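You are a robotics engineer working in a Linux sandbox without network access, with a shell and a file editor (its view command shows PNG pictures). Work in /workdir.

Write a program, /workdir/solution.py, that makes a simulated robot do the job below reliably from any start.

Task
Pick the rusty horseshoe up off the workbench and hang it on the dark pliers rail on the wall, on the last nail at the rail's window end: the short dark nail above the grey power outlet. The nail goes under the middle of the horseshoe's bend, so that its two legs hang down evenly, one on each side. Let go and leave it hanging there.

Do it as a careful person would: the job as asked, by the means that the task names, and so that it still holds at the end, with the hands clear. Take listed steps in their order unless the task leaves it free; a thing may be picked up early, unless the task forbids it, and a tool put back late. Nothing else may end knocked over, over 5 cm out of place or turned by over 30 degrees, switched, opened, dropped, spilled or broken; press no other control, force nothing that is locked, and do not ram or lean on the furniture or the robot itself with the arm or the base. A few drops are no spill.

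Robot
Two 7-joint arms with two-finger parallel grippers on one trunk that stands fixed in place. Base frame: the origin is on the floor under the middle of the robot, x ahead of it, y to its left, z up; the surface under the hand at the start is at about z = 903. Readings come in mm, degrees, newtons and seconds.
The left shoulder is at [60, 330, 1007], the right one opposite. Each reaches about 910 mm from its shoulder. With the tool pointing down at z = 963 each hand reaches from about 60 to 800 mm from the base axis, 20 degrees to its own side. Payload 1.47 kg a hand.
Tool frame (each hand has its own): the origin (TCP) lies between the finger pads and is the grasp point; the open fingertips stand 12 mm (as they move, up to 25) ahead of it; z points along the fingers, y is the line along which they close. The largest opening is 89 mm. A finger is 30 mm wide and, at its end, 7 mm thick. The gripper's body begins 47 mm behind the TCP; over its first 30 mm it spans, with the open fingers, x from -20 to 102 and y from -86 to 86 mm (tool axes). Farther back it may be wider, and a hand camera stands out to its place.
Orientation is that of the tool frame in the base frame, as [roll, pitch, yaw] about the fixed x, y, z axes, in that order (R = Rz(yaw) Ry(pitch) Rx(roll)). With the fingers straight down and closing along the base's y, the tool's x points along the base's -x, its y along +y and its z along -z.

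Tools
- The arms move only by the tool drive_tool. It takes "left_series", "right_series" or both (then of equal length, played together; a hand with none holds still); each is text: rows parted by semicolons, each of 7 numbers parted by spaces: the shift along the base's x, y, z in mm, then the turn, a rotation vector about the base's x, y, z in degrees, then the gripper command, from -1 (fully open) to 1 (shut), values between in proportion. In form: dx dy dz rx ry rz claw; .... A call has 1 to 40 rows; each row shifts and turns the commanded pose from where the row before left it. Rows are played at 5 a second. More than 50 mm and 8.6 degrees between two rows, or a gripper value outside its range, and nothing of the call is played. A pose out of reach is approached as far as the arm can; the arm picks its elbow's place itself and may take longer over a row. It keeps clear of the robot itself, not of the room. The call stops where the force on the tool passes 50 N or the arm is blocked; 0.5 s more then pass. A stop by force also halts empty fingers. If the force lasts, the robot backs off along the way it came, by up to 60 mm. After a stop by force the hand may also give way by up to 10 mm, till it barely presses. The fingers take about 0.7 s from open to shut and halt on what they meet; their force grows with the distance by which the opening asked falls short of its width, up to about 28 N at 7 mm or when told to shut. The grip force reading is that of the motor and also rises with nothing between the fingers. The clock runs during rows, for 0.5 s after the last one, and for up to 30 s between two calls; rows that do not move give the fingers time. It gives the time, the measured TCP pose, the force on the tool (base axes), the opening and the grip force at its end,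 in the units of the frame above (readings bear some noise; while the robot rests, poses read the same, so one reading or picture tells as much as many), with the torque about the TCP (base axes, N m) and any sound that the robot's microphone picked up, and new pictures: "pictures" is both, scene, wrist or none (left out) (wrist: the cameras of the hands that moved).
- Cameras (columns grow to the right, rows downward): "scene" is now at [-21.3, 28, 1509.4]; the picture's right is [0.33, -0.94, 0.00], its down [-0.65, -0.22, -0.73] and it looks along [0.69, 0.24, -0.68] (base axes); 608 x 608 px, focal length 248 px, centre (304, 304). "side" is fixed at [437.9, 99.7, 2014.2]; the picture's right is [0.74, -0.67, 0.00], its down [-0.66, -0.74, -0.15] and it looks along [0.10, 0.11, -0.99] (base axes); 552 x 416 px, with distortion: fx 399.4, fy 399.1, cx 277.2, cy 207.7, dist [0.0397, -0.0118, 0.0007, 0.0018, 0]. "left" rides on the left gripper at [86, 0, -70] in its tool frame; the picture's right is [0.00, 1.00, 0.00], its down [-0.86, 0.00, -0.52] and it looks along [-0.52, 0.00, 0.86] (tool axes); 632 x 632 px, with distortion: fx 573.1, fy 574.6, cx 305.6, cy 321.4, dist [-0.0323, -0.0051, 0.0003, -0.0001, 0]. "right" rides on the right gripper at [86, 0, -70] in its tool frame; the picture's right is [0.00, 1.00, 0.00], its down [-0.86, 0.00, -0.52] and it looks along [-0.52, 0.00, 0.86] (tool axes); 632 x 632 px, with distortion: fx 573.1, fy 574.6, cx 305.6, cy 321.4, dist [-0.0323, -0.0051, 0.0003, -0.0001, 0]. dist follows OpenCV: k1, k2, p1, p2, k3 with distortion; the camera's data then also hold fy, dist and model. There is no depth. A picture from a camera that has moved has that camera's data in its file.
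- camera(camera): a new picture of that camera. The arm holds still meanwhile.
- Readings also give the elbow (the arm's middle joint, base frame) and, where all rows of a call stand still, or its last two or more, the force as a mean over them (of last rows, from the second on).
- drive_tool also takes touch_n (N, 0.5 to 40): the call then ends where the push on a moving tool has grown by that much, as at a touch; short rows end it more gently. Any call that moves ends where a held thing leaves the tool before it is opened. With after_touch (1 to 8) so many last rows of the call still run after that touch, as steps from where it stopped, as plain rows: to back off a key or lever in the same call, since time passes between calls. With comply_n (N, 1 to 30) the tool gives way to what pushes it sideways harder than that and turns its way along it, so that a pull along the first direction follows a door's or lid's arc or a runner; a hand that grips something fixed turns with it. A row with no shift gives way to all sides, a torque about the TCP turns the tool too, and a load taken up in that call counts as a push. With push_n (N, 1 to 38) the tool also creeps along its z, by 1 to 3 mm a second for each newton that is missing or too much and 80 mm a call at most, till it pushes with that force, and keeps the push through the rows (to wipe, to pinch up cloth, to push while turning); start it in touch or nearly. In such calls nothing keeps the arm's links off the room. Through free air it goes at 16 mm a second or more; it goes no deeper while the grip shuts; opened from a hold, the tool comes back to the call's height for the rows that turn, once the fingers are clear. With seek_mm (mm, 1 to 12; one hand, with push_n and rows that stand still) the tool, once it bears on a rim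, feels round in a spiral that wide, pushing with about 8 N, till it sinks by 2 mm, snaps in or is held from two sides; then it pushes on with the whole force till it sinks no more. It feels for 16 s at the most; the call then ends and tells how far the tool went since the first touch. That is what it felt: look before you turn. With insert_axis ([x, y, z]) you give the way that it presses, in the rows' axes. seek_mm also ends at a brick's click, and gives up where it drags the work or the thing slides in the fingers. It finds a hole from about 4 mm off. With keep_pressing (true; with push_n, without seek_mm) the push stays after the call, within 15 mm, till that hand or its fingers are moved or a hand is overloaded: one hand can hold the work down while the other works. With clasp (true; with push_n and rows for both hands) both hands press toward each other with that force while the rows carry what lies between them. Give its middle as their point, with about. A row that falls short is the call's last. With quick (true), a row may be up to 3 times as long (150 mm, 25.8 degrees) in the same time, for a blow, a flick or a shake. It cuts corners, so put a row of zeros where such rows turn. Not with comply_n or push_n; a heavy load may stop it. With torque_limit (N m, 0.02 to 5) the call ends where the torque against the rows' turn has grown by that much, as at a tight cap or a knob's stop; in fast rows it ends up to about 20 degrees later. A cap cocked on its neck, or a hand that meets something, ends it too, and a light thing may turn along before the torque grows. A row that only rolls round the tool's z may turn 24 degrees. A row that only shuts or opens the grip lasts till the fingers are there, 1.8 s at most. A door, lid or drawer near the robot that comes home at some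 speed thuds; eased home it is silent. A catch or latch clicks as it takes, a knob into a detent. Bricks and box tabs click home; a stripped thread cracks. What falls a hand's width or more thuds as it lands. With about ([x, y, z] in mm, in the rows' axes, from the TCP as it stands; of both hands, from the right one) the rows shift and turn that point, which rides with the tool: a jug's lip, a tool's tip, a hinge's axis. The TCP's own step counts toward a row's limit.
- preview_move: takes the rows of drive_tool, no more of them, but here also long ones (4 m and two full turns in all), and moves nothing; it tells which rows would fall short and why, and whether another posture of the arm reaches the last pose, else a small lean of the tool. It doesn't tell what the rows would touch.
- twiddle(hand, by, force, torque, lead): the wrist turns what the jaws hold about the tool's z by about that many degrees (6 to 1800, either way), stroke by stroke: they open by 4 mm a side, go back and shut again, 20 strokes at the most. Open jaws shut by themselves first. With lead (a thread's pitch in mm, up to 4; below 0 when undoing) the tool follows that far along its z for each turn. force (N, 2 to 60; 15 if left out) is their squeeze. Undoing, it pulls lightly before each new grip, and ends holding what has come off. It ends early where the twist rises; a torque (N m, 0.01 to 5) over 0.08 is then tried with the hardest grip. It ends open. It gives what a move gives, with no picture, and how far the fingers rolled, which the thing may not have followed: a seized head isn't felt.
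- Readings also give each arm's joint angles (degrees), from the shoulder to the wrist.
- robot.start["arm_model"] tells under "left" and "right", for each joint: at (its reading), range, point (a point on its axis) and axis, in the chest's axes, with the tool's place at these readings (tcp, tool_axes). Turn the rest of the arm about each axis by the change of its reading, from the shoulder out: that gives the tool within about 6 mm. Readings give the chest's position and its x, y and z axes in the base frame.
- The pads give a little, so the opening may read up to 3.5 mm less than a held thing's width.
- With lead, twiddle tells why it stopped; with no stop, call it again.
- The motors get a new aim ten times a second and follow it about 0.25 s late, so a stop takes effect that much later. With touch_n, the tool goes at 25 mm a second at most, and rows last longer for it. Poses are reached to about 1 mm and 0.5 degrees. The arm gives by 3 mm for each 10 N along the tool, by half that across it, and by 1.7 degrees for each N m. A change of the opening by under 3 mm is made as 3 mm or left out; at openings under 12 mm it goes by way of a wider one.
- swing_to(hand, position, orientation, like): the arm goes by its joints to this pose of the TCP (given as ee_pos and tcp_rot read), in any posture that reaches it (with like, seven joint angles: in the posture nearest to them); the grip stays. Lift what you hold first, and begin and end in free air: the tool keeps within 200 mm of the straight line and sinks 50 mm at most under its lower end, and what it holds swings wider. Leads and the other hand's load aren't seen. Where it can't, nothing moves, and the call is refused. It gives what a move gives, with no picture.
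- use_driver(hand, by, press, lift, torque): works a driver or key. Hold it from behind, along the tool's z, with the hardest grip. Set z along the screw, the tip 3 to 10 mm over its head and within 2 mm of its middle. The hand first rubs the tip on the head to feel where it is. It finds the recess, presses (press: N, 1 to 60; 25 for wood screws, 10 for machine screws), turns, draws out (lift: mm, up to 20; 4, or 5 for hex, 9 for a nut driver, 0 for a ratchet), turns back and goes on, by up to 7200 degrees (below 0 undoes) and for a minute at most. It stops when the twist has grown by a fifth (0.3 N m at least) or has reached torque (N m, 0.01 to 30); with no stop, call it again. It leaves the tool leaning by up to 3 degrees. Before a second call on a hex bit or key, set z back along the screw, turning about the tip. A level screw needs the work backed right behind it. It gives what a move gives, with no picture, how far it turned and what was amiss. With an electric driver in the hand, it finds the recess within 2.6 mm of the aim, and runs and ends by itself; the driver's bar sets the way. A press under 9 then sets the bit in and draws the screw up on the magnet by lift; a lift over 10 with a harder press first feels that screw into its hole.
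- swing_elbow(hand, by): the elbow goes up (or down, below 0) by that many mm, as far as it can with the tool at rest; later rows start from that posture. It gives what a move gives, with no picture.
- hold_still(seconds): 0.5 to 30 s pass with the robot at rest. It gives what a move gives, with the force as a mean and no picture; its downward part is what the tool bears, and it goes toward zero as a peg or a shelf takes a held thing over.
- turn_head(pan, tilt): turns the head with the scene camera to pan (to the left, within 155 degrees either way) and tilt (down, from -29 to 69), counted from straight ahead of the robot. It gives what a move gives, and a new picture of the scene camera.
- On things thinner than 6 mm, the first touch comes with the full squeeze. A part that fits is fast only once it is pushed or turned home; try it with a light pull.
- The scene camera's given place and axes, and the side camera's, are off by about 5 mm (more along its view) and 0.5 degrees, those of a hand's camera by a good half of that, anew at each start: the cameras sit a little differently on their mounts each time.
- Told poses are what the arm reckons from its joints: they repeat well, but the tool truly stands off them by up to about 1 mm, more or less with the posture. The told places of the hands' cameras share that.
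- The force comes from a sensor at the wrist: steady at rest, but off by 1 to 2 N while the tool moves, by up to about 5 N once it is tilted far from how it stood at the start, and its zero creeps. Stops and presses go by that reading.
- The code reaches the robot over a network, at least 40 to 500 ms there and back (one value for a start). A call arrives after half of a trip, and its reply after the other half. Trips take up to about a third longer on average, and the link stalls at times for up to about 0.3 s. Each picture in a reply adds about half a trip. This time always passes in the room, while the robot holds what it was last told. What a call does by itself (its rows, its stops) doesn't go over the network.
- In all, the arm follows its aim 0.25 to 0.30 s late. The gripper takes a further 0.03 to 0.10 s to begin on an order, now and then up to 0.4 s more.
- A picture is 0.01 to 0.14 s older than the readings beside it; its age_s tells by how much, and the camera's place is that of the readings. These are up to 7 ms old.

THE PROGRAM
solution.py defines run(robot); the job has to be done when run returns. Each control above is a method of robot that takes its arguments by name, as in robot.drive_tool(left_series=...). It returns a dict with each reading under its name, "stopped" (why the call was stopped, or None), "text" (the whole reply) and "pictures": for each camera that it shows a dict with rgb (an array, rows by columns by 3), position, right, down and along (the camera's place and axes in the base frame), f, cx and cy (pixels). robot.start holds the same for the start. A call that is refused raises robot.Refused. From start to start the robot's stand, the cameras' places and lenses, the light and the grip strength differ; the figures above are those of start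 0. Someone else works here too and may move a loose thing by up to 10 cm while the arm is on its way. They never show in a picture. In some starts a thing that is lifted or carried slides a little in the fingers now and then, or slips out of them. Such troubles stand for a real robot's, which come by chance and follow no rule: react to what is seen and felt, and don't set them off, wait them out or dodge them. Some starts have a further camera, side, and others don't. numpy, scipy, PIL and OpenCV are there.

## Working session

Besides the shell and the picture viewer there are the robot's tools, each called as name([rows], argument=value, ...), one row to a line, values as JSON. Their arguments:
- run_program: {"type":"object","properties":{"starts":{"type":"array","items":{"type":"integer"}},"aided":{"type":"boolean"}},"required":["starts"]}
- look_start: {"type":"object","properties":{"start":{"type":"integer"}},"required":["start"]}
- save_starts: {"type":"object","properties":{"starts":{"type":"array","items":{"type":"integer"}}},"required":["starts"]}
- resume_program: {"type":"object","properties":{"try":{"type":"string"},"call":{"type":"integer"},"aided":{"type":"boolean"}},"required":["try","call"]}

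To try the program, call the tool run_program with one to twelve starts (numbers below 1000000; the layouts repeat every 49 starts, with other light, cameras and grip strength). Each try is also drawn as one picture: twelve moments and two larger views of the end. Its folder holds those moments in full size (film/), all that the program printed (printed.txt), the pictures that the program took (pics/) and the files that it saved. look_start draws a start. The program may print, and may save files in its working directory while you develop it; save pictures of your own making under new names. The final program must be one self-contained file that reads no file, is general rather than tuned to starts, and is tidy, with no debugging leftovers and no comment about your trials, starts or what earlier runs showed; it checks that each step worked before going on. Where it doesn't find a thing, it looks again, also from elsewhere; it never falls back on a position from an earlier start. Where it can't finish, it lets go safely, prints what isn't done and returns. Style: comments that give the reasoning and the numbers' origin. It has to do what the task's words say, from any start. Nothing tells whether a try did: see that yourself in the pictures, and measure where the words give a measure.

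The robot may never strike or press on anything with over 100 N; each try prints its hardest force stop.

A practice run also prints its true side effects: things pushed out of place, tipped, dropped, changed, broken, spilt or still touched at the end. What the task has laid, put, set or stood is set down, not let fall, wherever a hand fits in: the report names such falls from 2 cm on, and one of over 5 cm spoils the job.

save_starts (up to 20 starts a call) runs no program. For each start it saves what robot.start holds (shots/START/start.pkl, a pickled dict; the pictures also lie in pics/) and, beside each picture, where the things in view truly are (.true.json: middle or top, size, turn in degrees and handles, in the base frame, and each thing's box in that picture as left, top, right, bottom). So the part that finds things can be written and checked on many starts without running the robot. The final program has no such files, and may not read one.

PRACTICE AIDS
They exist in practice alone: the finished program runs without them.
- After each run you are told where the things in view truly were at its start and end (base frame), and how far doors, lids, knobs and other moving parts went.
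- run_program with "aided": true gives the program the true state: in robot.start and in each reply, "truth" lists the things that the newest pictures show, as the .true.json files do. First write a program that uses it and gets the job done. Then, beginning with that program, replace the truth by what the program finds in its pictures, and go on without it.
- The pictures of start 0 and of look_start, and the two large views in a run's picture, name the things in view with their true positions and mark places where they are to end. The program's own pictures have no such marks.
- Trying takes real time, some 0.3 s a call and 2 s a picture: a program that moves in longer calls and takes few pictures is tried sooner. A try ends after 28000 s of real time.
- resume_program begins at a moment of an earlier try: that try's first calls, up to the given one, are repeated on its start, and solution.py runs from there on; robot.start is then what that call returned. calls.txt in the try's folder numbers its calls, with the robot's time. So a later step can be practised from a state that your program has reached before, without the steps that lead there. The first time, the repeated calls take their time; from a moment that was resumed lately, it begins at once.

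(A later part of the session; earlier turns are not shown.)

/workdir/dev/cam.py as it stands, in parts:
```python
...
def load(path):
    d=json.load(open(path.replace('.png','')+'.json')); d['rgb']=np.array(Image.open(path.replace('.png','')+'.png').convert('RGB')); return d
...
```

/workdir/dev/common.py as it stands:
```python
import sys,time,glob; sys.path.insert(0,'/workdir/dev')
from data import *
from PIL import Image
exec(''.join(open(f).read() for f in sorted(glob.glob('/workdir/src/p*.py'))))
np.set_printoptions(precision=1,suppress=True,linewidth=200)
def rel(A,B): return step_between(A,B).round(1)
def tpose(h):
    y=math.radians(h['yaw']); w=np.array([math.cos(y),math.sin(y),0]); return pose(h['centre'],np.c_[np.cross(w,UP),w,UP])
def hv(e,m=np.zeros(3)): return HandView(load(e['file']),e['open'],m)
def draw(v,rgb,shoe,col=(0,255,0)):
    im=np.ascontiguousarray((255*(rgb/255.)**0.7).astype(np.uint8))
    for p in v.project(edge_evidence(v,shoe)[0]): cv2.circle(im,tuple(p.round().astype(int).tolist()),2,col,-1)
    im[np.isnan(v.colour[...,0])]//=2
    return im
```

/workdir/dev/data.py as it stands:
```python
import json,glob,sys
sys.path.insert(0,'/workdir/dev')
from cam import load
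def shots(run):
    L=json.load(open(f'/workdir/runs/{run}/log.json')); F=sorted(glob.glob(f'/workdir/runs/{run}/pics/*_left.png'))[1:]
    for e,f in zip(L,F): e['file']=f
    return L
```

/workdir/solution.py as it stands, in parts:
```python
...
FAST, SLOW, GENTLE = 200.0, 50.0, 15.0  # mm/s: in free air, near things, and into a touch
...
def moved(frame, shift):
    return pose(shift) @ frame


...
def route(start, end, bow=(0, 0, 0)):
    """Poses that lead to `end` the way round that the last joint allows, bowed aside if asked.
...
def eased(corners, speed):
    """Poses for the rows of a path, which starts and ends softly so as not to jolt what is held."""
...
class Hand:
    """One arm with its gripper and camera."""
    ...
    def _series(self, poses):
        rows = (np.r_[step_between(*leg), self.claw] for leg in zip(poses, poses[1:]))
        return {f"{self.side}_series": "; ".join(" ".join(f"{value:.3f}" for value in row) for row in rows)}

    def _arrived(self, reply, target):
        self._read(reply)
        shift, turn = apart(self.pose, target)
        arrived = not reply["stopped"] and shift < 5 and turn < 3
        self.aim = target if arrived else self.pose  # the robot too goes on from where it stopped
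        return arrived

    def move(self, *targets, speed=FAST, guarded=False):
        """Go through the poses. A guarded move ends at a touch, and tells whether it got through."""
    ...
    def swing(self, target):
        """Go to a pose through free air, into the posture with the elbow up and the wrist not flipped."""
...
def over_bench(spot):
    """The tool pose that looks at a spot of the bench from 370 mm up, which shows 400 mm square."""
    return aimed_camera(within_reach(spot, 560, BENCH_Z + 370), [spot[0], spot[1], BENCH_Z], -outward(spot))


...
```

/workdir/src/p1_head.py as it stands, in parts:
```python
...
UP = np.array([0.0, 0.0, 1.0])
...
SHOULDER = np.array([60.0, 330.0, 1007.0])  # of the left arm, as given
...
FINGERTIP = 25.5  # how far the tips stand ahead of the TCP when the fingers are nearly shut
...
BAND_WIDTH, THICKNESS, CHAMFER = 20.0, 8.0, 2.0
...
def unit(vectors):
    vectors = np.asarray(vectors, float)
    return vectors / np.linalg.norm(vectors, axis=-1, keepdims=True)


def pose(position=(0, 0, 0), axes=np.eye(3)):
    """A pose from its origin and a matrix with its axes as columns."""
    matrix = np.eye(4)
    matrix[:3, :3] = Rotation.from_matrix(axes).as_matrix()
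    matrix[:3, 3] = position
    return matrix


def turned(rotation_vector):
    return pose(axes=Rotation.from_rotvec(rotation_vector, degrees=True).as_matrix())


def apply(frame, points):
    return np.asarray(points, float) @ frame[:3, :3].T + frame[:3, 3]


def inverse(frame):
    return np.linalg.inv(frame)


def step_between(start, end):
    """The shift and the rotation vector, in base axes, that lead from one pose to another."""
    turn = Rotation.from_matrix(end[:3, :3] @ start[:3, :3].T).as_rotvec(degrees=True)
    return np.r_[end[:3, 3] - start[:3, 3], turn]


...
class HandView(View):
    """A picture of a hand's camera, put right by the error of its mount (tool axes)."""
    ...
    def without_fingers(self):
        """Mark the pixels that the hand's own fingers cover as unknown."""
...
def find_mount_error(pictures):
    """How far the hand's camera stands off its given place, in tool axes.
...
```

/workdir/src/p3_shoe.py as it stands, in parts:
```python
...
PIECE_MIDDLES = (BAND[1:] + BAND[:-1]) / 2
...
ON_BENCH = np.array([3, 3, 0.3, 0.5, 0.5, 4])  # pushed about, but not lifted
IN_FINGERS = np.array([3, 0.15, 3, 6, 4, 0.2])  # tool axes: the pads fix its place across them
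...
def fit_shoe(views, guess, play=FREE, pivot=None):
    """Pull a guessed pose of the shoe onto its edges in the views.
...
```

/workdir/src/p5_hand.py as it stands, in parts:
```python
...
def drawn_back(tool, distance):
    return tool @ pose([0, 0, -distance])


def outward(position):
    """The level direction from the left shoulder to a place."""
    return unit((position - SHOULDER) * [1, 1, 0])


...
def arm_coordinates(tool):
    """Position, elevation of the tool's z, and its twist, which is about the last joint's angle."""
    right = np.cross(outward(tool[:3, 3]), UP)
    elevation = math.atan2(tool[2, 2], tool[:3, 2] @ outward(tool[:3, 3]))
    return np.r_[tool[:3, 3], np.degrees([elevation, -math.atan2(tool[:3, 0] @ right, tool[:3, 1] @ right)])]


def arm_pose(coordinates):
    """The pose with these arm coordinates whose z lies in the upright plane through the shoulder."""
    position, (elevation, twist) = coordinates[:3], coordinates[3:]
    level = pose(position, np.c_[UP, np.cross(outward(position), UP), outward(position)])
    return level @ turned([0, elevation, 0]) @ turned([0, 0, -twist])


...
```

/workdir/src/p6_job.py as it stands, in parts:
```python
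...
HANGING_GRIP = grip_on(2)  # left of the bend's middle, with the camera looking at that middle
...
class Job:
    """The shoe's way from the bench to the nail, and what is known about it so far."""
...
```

View /workdir/runs/013_start1/film.png

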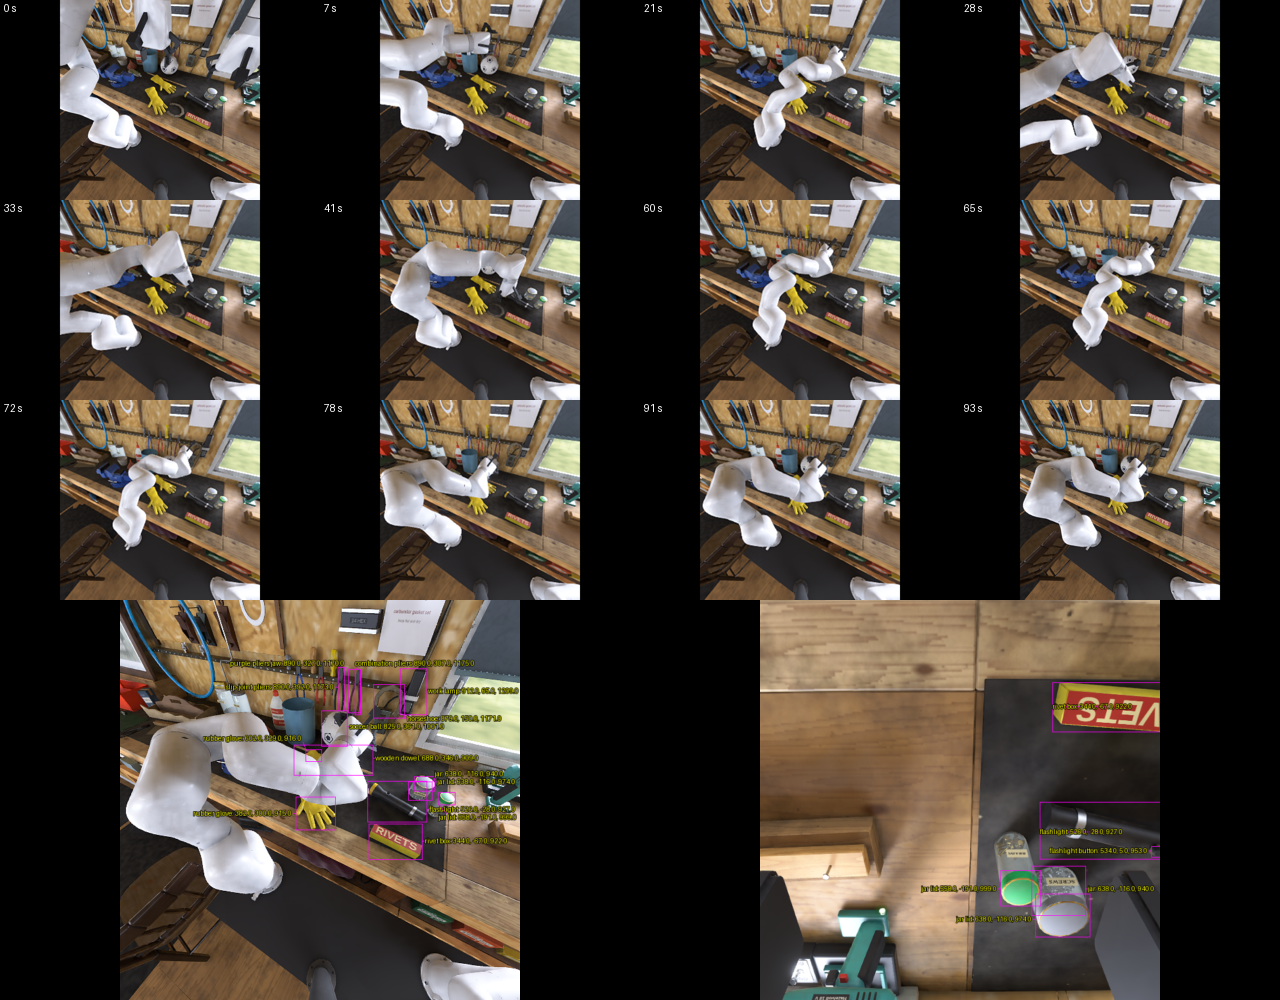

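```bash
cd /workdir; cat > dev/kin.py <<'E'
import sys; sys.path.insert(0,'/workdir/dev')
from common import *
import pickle
from scipy.optimize import least_squares
S=pickle.load(open('/workdir/shots/0/start.pkl','rb')); M=S['arm_model']['left']; CH=np.array([0,0,1006.9])
AT=np.array(M['at']); RG=np.array(M['range']); P=np.array(M['point'])+CH; AX=unit(M['axis'])
T0=pose(np.array(M['tcp'])+CH,np.array(M['tool_axes']).T)
def fk(q):
    T=np.eye(4); pts=[]
    for i in range(7):
        pts.append(apply(T,P[i]))
        T=T@pose(P[i])@turned(AX[i]*(q[i]-AT[i]))@pose(-P[i])
    return T@T0,np.array(pts)
def ik(T,q0,w=0.01):
    f=lambda q:np.r_[step_between(fk(q)[0],T)*[1,1,1,5,5,5],w*(q-q0)]
    r=least_squares(f,np.clip(q0,RG[:,0]+3.1,RG[:,1]-3.1),bounds=(RG[:,0]+3,RG[:,1]-3))
    return r.x,np.linalg.norm(r.fun[:6])
if __name__=='__main__':
    for reach in (385,420,450,500):
      for z in (1060,1100,1140,1190):
        p=SHOULDER+reach*outward(np.array([411,176,0.])); p[2]=z
        T=arm_pose(np.r_[p,8,-75]); q,e=ik(T,np.array([22,0,0,60,0,-38,-75.]))
        print(reach,z,q,round(e,1),'elbow',fk(q)[1][3],'wrist',fk(q)[1][4])
E
python3 dev/kin.py
```

```text
385 1060 [ 17.3  -1.1   6.4 177.   -0.  -92.  -74.9] 11.7 elbow [ 102.5  310.6 1300.9] wrist [196.4 270.4 964.9]
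385 1100 [ 22.8 -11.2   0.8 177.5  -0.1 -84.2 -74.8] 0.0 elbow [  54.5  331.5 1304.5] wrist [198.5 269.5 990.3]
385 1140 [ 22.8 -26.1   0.6 177.3  -0.2 -69.2 -74.6] 0.0 elbow [ -15.6  361.2 1293.1] wrist [ 198.6  269.8 1030.3]
385 1190 [ 23.  -39.8   0.4 174.4  -0.5 -52.6 -74.4] 0.0 elbow [ -75.5  387.1 1265.7] wrist [ 198.7  270.  1080.3]
420 1060 [ 15.9   5.3   7.9 169.9  -0.  -92.  -75.7] 7.2 elbow [ 133.7  301.5 1293.9] wrist [229.2 254.9 959.2]
420 1100 [ 22.8  -4.9   0.8 170.8  -0.  -83.8 -74.9] 0.0 elbow [  84.6  318.8 1303.3] wrist [230.5 255.3 990.3]
420 1140 [ 22.8 -17.1   0.8 170.6  -0.1 -71.6 -74.7] 0.0 elbow [  26.7  343.2 1302.4] wrist [ 230.6  255.6 1030.3]
420 1190 [ 22.9 -29.1   0.6 168.2  -0.3 -57.1 -74.5] 0.0 elbow [ -29.3  367.1 1288.4] wrist [ 230.7  255.8 1080.3]
450 1060 [ 19.6  10.5   4.3 163.9  -0.  -92.  -75.8] 1.8 elbow [ 157.3  291.2 1285.5] wrist [257.4 242.4 952.5]
450 1100 [ 22.8  -0.3   0.8 165.   -0.  -82.7 -75. ] 0.0 elbow [ 106.6  309.5 1300.2] wrist [257.9 243.2 990.3]
450 1140 [ 22.8 -10.8   0.8 164.9  -0.1 -72.1 -74.8] 0.0 elbow [  56.8  330.5 1304.5] wrist [ 258.   243.4 1030.3]
450 1190 [ 22.8 -21.6   0.7 162.8  -0.2 -59.2 -74.6] 0.0 elbow [   5.5  352.2 1298.7] wrist [ 258.2  243.7 1080.3]
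500 1060 [ 22.9  15.9   0.8 154.2  -0.  -88.1 -75.2] 0.0 elbow [ 180.1  278.3 1274.3] wrist [303.6 222.8 950.3]
500 1100 [ 22.9   6.7   0.8 155.3   0.  -79.9 -75.1] 0.0 elbow [ 139.1  295.8 1291.8] wrist [303.7 223.  990.3]
500 1140 [ 22.8  -1.8   0.8 155.2  -0.  -71.3 -75. ] 0.0 elbow [  99.3  312.6 1301.4] wrist [ 303.8  223.1 1030.3]
500 1190 [ 22.8 -10.9   0.8 153.4  -0.1 -60.5 -74.8] 0.0 elbow [  55.9  330.9 1304.5] wrist [ 303.8  223.4 1080.3]
```

```bash
cd /workdir; cat dev/data.py; cat dev/th.py | head -40; ls runs/014_start2/pics | head -20; cat runs/014_start2/pics/$(ls runs/014_start2/pics | grep json | sed -n 12p); python3 - <<'E'
import sys; sys.path.insert(0,'/workdir/dev')
from common import *
nail=pose([872.3,250,1214.5],np.array([[0,-1,0],[0,0,1],[-1,0,0.]]).T)
T=nail@Job.SEATED@HANGING_GRIP
print(T,arm_coordinates(T))
sh=pose([365,199,907],np.c_[[-1,0,0],[0,-1,0],UP]); print(arm_coordinates(sh@HANGING_GRIP))
E
```

```text
import json,glob,sys
sys.path.insert(0,'/workdir/dev')
from cam import load
def shots(run):
    L=json.load(open(f'/workdir/runs/{run}/log.json')); F=sorted(glob.glob(f'/workdir/runs/{run}/pics/*_left.png'))[1:]
    for e,f in zip(L,F): e['file']=f
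    return L
exec(open('/workdir/dev/common.py').read())
for s in (2,3,5,7,4):
    A=shots(f'006_start{s}'); L={e['tag']:e for e in A}
    m=find_mount_error([load(e['file']) for e in A[1:6]])
    V={k:hv(L[k],m).without_fingers() for k in L}
    T=tpose(L['high']['h']); f=fit_shoe([V['mid'],V['low']],fit_shoe([V['mid']],T).pose)
    g=fit_shoe([V['shut']],f.pose,ON_BENCH)
    held=inverse(V['shut'].tool)@g.pose
    tr=lambda k:(np.array(L[k]['h']['centre'])-L[k]['p'])@np.array(L[k]['R'])
    print(s,'bench',round(f.support,2),rel(T,f.pose),'held',held[:3,3],'true',tr('shut'))
    for k in ('carry','upright','front','over nail'):
        if k not in V or L[k]['open']<10 : continue
        print('   ',k,'true',tr(k)-tr('shut'),L[k]['h']['tilt'])
        for d in (0,3,6):
            g=fit_shoe([V[k]],V[k].tool@pose([-0.6*d,0,d])@held,IN_FINGERS,V[k].tool@pose([0,0,21.5]))
            print('        ',d,round(g.support,2),round(g.match,3),'rel(tool)',rel(held,inverse(V[k].tool)@g.pose))
000_left.json
000_left.png
000_right.json
000_right.png
000_scene.json
000_scene.png
000_side.json
000_side.png
005_left.json
005_left.png
007_left.json
007_left.png
010_left.json
010_left.png
012_left.json
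012_left.png
015_left.json
015_left.png
017_left.json
017_left.png
{"position": [364.6, 49.5, 1108.6], "right": [-0.8601, 0.5102, -0.0089], "down": [0.4289, 0.7321, 0.5292], "along": [0.2766, 0.4513, -0.8484], "f": 573.1, "cx": 305.6, "cy": 321.4, "fy": 574.6, "dist": [-0.0323, -0.0051, 0.0003, -0.0001, 0], "model": "radial", "age_s": 0.038}[[   0.     0.     1.   858.8]
 [  -0.5   -0.9    0.   296.6]
 [   0.9   -0.5    0.  1195.9]
 [   0.     0.     0.     1. ]] [ 858.8  296.6 1195.9    0.   -30.1]
[411.6 175.6 928.5 -90.  -96.4]
```

```bash
cd /workdir; cat > dev/th2.py <<'E'
exec(open('/workdir/dev/common.py').read())
import re
def run_pairs(run):
    F=sorted(glob.glob(f'/workdir/runs/{run}/pics/*_left.png'))[1:]
    m=find_mount_error([load(f) for f in F[:3]])
    lines=open(f'/workdir/runs/{run}/printed.txt').read().splitlines()
    k=3; out=[]
    for l in lines:
        if 'array' not in l: continue
        if 'shut' in l:
            # skip to the picture that repeats the pose of the previous one
            k+=1
            while np.linalg.norm(np.subtract(load(F[k])['position'],load(F[k-1])['position']))>0.5 or load(F[k])['position'][2]>1010: k+=1
        nums=[float(x) for x in re.findall(r'-?\d+\.?\d*',l.split('None')[1])]
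        out.append((l.split('None')[0].strip(),F[k],nums[0],np.array(nums[1:4]),nums[4])); k+=1
    return m,out
if __name__=='__main__':
  for run in ('014_start0','014_start2'):
    m,P=run_pairs(run); last=None
    for tag,f,op,c,tilt in P:
        v=HandView(load(f),op,m).without_fingers()
        if 'shut' in tag:
            held=inverse(v.tool)@fit_shoe([v],v.tool@inverse(HANGING_GRIP),ON_BENCH).pose; c0=c; print(run,tag,held[:3,3],c); continue
        if last is not None and np.linalg.norm(c-last)<1.3: continue
        last=c
        piv=drawn_back(v.tool,THICKNESS/2-FINGERTIP)
        t=time.time(); fits=[]
        for dz in (-16,-12,-8,-4,0,4):
            for roll in (0,12,24) if dz>=0 else (0,):
                g=piv@pose([0,0,dz])@turned([roll,0,0])@inverse(piv)@v.tool@held
                fits.append((fit_shoe([v],g,IN_FINGERS,piv@pose([0,0,dz])),dz,roll))
        fits.sort(key=lambda f:-f[0].match)
        print('  ',tag,'true',c-c0,tilt,round(time.time()-t,1))
        for f_,dz,roll in fits[:3]:
            h=inverse(v.tool)@f_.pose
            print('        ',dz,roll,round(f_.support,2),round(f_.match,3),rel(held,h),'pinch',apply(h,PIECE_MIDDLES[2]))
E
python3 dev/th2.py
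```

```text
014_start0 flat shut [ 2.1 51.9 21.5] [ 0.7 53.1 21.6]
014_start0 flat shut [ 1.8 51.8 21.4] [ 1.4 52.7 21.5]
   lift true [0.3 0.6 0.2] 0.0 0.1
         0 0 1.0 1.04 [ 0.6 -0.  -0.7 -0.3  0.1 -0. ] pinch [-0.9 -0.2 20.9]
         -4 0 1.0 1.034 [ 0.9 -0.  -1.4 -0.6  0.3 -0.1] pinch [-0.5 -0.2 20.5]
         4 0 1.0 1.029 [ 0.   0.   0.  -0.3 -0.3 -0. ] pinch [-1.4 -0.1 21.5]
   leg true [-4.6 -0.6 16.8] 21.0 0.1
         4 12 1.0 1.085 [ -3.4  -0.9  16.9   9.6 -18.2   1.9] pinch [-1.5 -0.3 28.9]
         4 24 1.0 1.036 [ -3.7  -1.3  18.2  11.5 -16.7   3.5] pinch [-0.4 -0.4 28.8]
         0 24 1.0 1.011 [ -3.7  -1.3  18.2  11.9 -16.5   3.4] pinch [-0.3 -0.3 28.5]
014_start0 up shut [ 1.8 51.8 21.5] [ 0.8 53.2 21. ]
   lift true [0.4 0.  0.3] 0.0 0.1
         -4 0 1.0 1.072 [ 1.1 -0.  -1.5 -0.5  0.6 -0. ] pinch [-0.4 -0.3 20.4]
         -8 0 1.0 1.068 [ 1.5 -0.1 -2.3 -1.   0.8 -0.1] pinch [-0.  -0.3 20. ]
         0 0 1.0 1.032 [ 0.8 -0.  -1.2 -0.5  0.3 -0. ] pinch [-0.7 -0.2 20.7]
   upright true [ 1.  -0.8  5.6] 95.0 0.1
         4 0 1.0 0.904 [ 2.  -0.   3.1 -0.3 -0.8  0. ] pinch [ 0.6 -0.3 24.7]
         0 0 1.0 0.893 [ 2.2 -0.   2.6 -0.5 -0.6  0. ] pinch [ 0.8 -0.3 24.4]
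         -4 0 1.0 0.82 [ 2.6 -0.1  2.6  0.2 -0.3 -0. ] pinch [ 1.1 -0.3 23.8]
   leg true [1.1 0.5 6.8] 95.0 0.1
         4 0 1.0 0.934 [ 1.8 -0.   3.2  0.1 -1.4  0. ] pinch [ 0.4 -0.3 24.4]
         0 0 1.0 0.922 [ 2.1 -0.   2.8  0.1 -1.2  0. ] pinch [ 0.6 -0.3 24.1]
         -4 0 1.0 0.885 [ 2.3 -0.1  2.7  0.4 -0.9 -0. ] pinch [ 0.8 -0.3 23.7]
   leg true [ 0.3 -0.9  6.5] 95.0 0.1
         4 0 1.0 0.91 [ 1.9 -0.   3.5  0.3 -0.8  0. ] pinch [ 0.5 -0.3 24.6]
         -4 0 1.0 0.835 [ 2.6 -0.1  2.7  0.2 -0.3 -0. ] pinch [ 1.1 -0.3 23.8]
         0 0 0.92 0.819 [ 2.1 -0.   3.2  0.2 -0.5  0. ] pinch [ 0.7 -0.3 24.3]
   leg true [1.2 0.1 6.2] 95.0 0.1
         4 0 1.0 0.927 [ 1.8 -0.   3.2  0.1 -1.3  0. ] pinch [ 0.4 -0.3 24.5]
         0 0 1.0 0.911 [ 2.1 -0.   2.9  0.1 -1.1  0. ] pinch [ 0.6 -0.3 24.1]
         -4 0 1.0 0.874 [ 2.3 -0.1  2.8  0.5 -0.8 -0. ] pinch [ 0.9 -0.3 23.7]
   leg true [0.2 0.2 4.4] 93.0 0.1
         4 0 1.0 0.919 [ 1.9 -0.   1.7 -1.3 -1.7  0. ] pinch [ 0.5 -0.2 24.2]
         0 0 1.0 0.913 [ 2.2 -0.   1.2 -1.5 -1.5  0. ] pinch [ 0.8 -0.3 23.8]
         -4 0 1.0 0.893 [ 2.5 -0.1  0.7 -1.7 -1.3 -0. ] pinch [ 1.  -0.3 23.5]
014_start2 flat shut [ 2.1 52.1 21.4] [ 1.7 52.5 21.3]
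   lift true [0.1 0.3 0.2] 0.0 0.1
         4 0 1.0 1.037 [ 0.1  0.  -0.4 -0.4 -0.3 -0. ] pinch [-0.1  0.  21.3]
         0 0 1.0 1.034 [ 0.5 -0.  -0.9 -0.4  0.2 -0. ] pinch [ 0.3  0.  20.8]
         0 12 1.0 1.029 [ 0.1 -0.   0.   0.2 -0.1  0. ] pinch [-0.1  0.  21.2]
   leg true [0.5 0.4 2.9] 3.0 0.1
         -4 0 1.0 1.05 [ 1.1 -0.1  1.5  1.6 -1.5 -0. ] pinch [ 0.8 -0.  21.3]
         0 0 1.0 1.05 [ 0.9 -0.   1.8  1.5 -1.7 -0. ] pinch [ 0.7  0.  21.6]
         4 0 1.0 1.048 [ 0.6 -0.   2.2  1.7 -2.  -0. ] pinch [ 0.4  0.  21.9]
014_start2 flat shut [ 2.1 52.1 21.4] [ 2.6 52.9 21.3]
014_start2 up shut [ 2.  52.1 21.5] [ 2.  52.5 21.2]
   lift true [-0.3 -0.1  0.2] 0.0 0.1
         -8 0 1.0 1.062 [ 1.1 -0.1 -2.  -0.8  0.8 -0. ] pinch [ 0.9  0.  20.2]
         4 0 1.0 1.037 [ 0.4  0.  -1.  -0.9 -0.1  0. ] pinch [ 0.2  0.1 21.2]
         0 0 1.0 1.036 [ 0.7 -0.  -1.4 -0.8  0.3 -0. ] pinch [ 0.5  0.1 20.8]
   leg true [-0.3  0.4 -5. ] 95.0 0.1
         -4 0 1.0 0.924 [ 0.8  0.  -6.9 -0.7  0.7  0. ] pinch [ 0.6  0.1 15.3]
         0 0 1.0 0.921 [ 0.5  0.  -6.4 -0.5  0.5  0. ] pinch [ 0.3  0.1 15.6]
         -8 0 1.0 0.895 [ 1.1 -0.  -7.4 -1.   0.9  0. ] pinch [ 0.9  0.1 15. ]
   leg true [  0.4  -0.1 -10.9] 95.0 0.1
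         -12 0 1.0 0.974 [  1.   -0.  -12.9  -0.7   0.7   0. ] pinch [0.8 0.1 9.2]
         -8 0 1.0 0.939 [  0.9  -0.  -13.   -1.    0.5   0. ] pinch [0.8 0.1 9.3]
         -4 0 1.0 0.93 [  0.2   0.  -11.8  -0.5   0.1   0.1] pinch [ 0.   0.1 10. ]
014_start2 up shut [ 1.9 52.  21.5] [ 2.  53.5 21.6]
   lift true [-0.1 -0.4  0.8] 1.0 0.1
         -4 0 1.0 1.049 [ 1.1 -0.  -1.5 -0.2  0.7 -0. ] pinch [-0.   0.  20.4]
         -8 0 1.0 1.048 [ 1.3 -0.  -1.8 -0.2  0.7 -0. ] pinch [ 0.2 -0.  20.1]
         0 0 1.0 1.044 [ 0.8  0.  -1.2 -0.3  0.3  0. ] pinch [-0.3  0.  20.8]
   leg true [ 0.2 -1.  -3.1] 95.0 0.1
         -4 0 1.0 0.985 [ 1.3  0.  -4.9 -0.8  0.8 -0. ] pinch [ 0.3  0.  17.5]
         -8 0 1.0 0.979 [ 1.7 -0.  -5.4 -0.8  1.1 -0. ] pinch [ 0.6  0.  17.1]
         -12 0 1.0 0.963 [ 1.9 -0.1 -5.8 -1.   1.3 -0. ] pinch [ 0.8 -0.  16.9]
```

```bash
cd /workdir; cat > dev/prev.py <<'E'

def thing(r,name):
    return next((t for t in r['truth'] if t['name']==name),None)
def run(robot):
    np.set_printoptions(precision=1,suppress=True,linewidth=200)
    idle = Hand(robot, "right"); idle.move(pose([300, -280, idle.pose[2, 3]], idle.pose[:3, :3]))
    hand=Hand(robot,'left'); c=thing(robot.start,'horseshoe')['centre']
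    shoe=pose([c[0],c[1],907],np.c_[[-1,0,0],[0,-1,0],UP]); tool=moved(shoe@HANGING_GRIP,45*UP)
    hand.swing(over_bench(shoe[:3,3]+60*outward(shoe[:3,3])))
    hand.move(*route(hand.aim,tool))
    a=arm_coordinates(tool); print('own reach',math.dist(tool[:2,3],SHOULDER[:2]),a)
    def goal(reach,z):
        p=SHOULDER+reach*outward(tool[:3,3]); return arm_pose(np.r_[p[0],p[1],z,6,a[4]])
    for reach in (380,400,420,440):
        for z in (1110,1140,1170):
            t=robot.preview_move(**hand._series([hand.aim,*route(hand.aim,goal(reach,z))]))['text']
            print(reach,z,t[:160].replace('\n',' '))
    for reach,z in ((440,1140),(420,1140),(400,1140)):
        try:
            path=eased([hand.aim,*route(hand.aim,goal(reach,z),(0,0,20))],FAST)
            r0=robot.hold_still(seconds=0.5); r=robot.drive_tool(**hand._series(path)); ok=hand._arrived(r,path[-1])
            print(reach,z,ok,len(path),r['time_s']-r0['time_s'],r0['left_joint angles'],r['left_joint angles'],r['left_elbow'])
            hand.move(*route(hand.aim,tool,(0,0,20)))
        except Setback as e: print(e)
E
cat src/p*.py dev/prev.py > solution.py
```

```text
(no output)
```

run_program(starts=[0,1], aided=true)

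```text
start 0: the program ran to its end; ended at 40 s after 24 calls; force stops 0; side effects: none; picture: runs/015_start0/film.png
truly, at the start (base frame, mm): horseshoe middle [365.0, 199.0, 907.0], turned -90.0 degrees; pincers nail top [884.0, 250.0, 1215.0], turned -90.0 degrees; jar lid middle [558.0, -91.0, 999.0], turned -90.0 degrees; rivet box middle [344.0, 33.0, 922.0], turned -94.0 degrees; flashlight button middle [534.0, 106.0, 953.0], slid to -0.0 (shut 0.0, open 3.0); jar middle [558.0, -91.0, 953.0], turned -90.0 degrees; jar lid middle [638.0, -16.0, 974.0], turned -90.0 degrees; flashlight middle [526.0, 72.0, 927.0], turned -104.0 degrees; rubber glove middle [382.0, 400.0, 915.0]; jar middle [638.0, -16.0, 940.0], turned -90.0 degrees
truly, at the end (base frame, mm): horseshoe middle [365.0, 199.0, 907.0], turned -90.0 degrees; pincers nail top [884.0, 250.0, 1215.0], turned -90.0 degrees; flashlight button middle [534.0, 106.0, 953.0], slid to -0.0 (shut 0.0, open 3.0); flashlight middle [526.0, 72.0, 927.0], turned -104.0 degrees; rivet box middle [344.0, 33.0, 922.0], turned -94.0 degrees; rubber glove middle [382.0, 400.0, 915.0]; jar lid middle [638.0, -16.0, 974.0], turned -90.0 degrees; jar middle [638.0, -16.0, 940.0], turned -90.0 degrees; jar lid middle [558.0, -91.0, 999.0], turned -90.0 degrees; jar middle [558.0, -91.0, 953.0], turned -90.0 degrees; rubber glove middle [602.0, 429.0, 916.0]; wooden dowel middle [688.0, 446.0, 909.0], turned -94.0 degrees; started nail middle [556.0, -350.0, 969.0], slid to 0.0 (shut 0.0, open 22.0); sander dust bag middle [314.0, 288.0, 564.0]
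truly, parts that move: flashlight button slides from 0 (shut) to 3 (open) mm: -0 at the start, -0 to -0 on the way, -0 at the end; started nail slides from 0 (shut) to 22 (open) mm: 0 at the start, 0 to 0 on the way, 0 at the end
own reach 383.9619284512463 [411.6 175.6 973.5 -90.  -96.4]
380 1110 every row is in reach
380 1140 every row is in reach
380 1170 every row is in reach
400 1110 every row is in reach
400 1140 every row is in reach
400 1170 every row is in reach
420 1110 every row is in reach
420 1140 every row is in reach
420 1170 every row is in reach
440 1110 every row is in reach
440 1140 every row is in reach
440 1170 every row is in reach
440 1140 True 16 3.9000000000000004 [42.8, -17.3, -17.6, 132.6, -5.7, 64.2, -91.5] [-3.6, -17.7, 23.5, 167.3, -4.6, -67.4, -87.1] [18.0, 306.0, 1301.0]
420 1140 True 16 3.8000000000000007 [52.2, -18.7, -25.8, 132.9, -9.0, 64.1, -88.7] [-9.9, -23.8, 27.4, 171.0, -7.7, -67.2, -81.9] [-10.1, 293.0, 1294.0]
400 1140 True 16 3.8999999999999986 [60.6, -20.4, -33.5, 132.9, -12.3, 64.6, -86.1] [-17.1, -31.0, 30.7, 174.3, -12.9, -66.9, -74.3] [-38.8, 270.8, 1281.0]

start 1: the program ran to its end; ended at 40 s after 24 calls; force stops 0; side effects: none; picture: runs/015_start1/film.png
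truly, at the start (base frame, mm): horseshoe middle [365.0, 98.0, 907.0], turned -90.0 degrees; pincers nail top [884.0, 150.0, 1215.0], turned -90.0 degrees; rivet box middle [344.0, -67.0, 922.0], turned -94.0 degrees; jar lid middle [558.0, -191.0, 999.0], turned -90.0 degrees; flashlight button middle [534.0, 5.0, 953.0], slid to -0.0 (shut 0.0, open 3.0); flashlight middle [526.0, -28.0, 927.0], turned -104.0 degrees; jar middle [558.0, -191.0, 953.0], turned -90.0 degrees
truly, at the end (base frame, mm): horseshoe middle [365.0, 98.0, 907.0], turned -90.0 degrees; pincers nail top [884.0, 150.0, 1215.0], turned -90.0 degrees; flashlight button middle [534.0, 5.0, 953.0], slid to -0.0 (shut 0.0, open 3.0); flashlight middle [526.0, -28.0, 927.0], turned -104.0 degrees; rivet box middle [344.0, -67.0, 922.0], turned -94.0 degrees; rubber glove middle [382.0, 300.0, 915.0]; jar lid middle [638.0, -116.0, 974.0], turned -90.0 degrees; jar middle [638.0, -116.0, 940.0], turned -90.0 degrees; jar middle [558.0, -191.0, 953.0], turned -90.0 degrees; jar lid middle [558.0, -191.0, 999.0], turned -90.0 degrees; rubber glove middle [602.0, 329.0, 916.0]; wooden dowel middle [688.0, 346.0, 909.0], turned -94.0 degrees; sander dust bag middle [315.0, 188.0, 564.0]; started nail middle [556.0, -450.0, 969.0], slid to 0.0 (shut 0.0, open 22.0)
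truly, parts that move: flashlight button slides from 0 (shut) to 3 (open) mm: -0 at the start, -0 to -0 on the way, -0 at the end; started nail slides from 0 (shut) to 22 (open) mm: 0 at the start, 0 to 0 on the way, 0 at the end
own reach 434.53027800142996 [411.6  74.6 973.5 -90.  -84.1]
380 1110 every row is in reach
380 1140 every row is in reach
380 1170 every row is in reach
400 1110 every row is in reach
400 1140 every row is in reach
400 1170 every row is in reach
420 1110 every row is in reach
420 1140 every row is in reach
420 1170 every row is in reach
440 1110 every row is in reach
440 1140 every row is in reach
440 1170 every row is in reach
440 1140 True 15 3.5999999999999996 [43.8, -7.0, -7.5, 123.5, -1.1, 63.2, -83.3] [24.7, -16.0, 9.7, 167.3, -1.9, -67.4, -80.6] [28.0, 335.0, 1303.0]
420 1140 True 15 3.6999999999999993 [49.3, -7.0, -12.8, 123.5, -1.8, 63.2, -82.7] [20.6, -21.2, 12.6, 171.2, -3.6, -66.7, -77.7] [2.1, 340.0, 1299.0]
400 1140 True 15 3.6000000000000014 [53.9, -7.0, -17.2, 123.3, -2.3, 63.4, -82.4] [15.4, -26.8, 15.4, 174.8, -6.8, -65.7, -73.8] [-26.9, 340.1, 1290.9]
```

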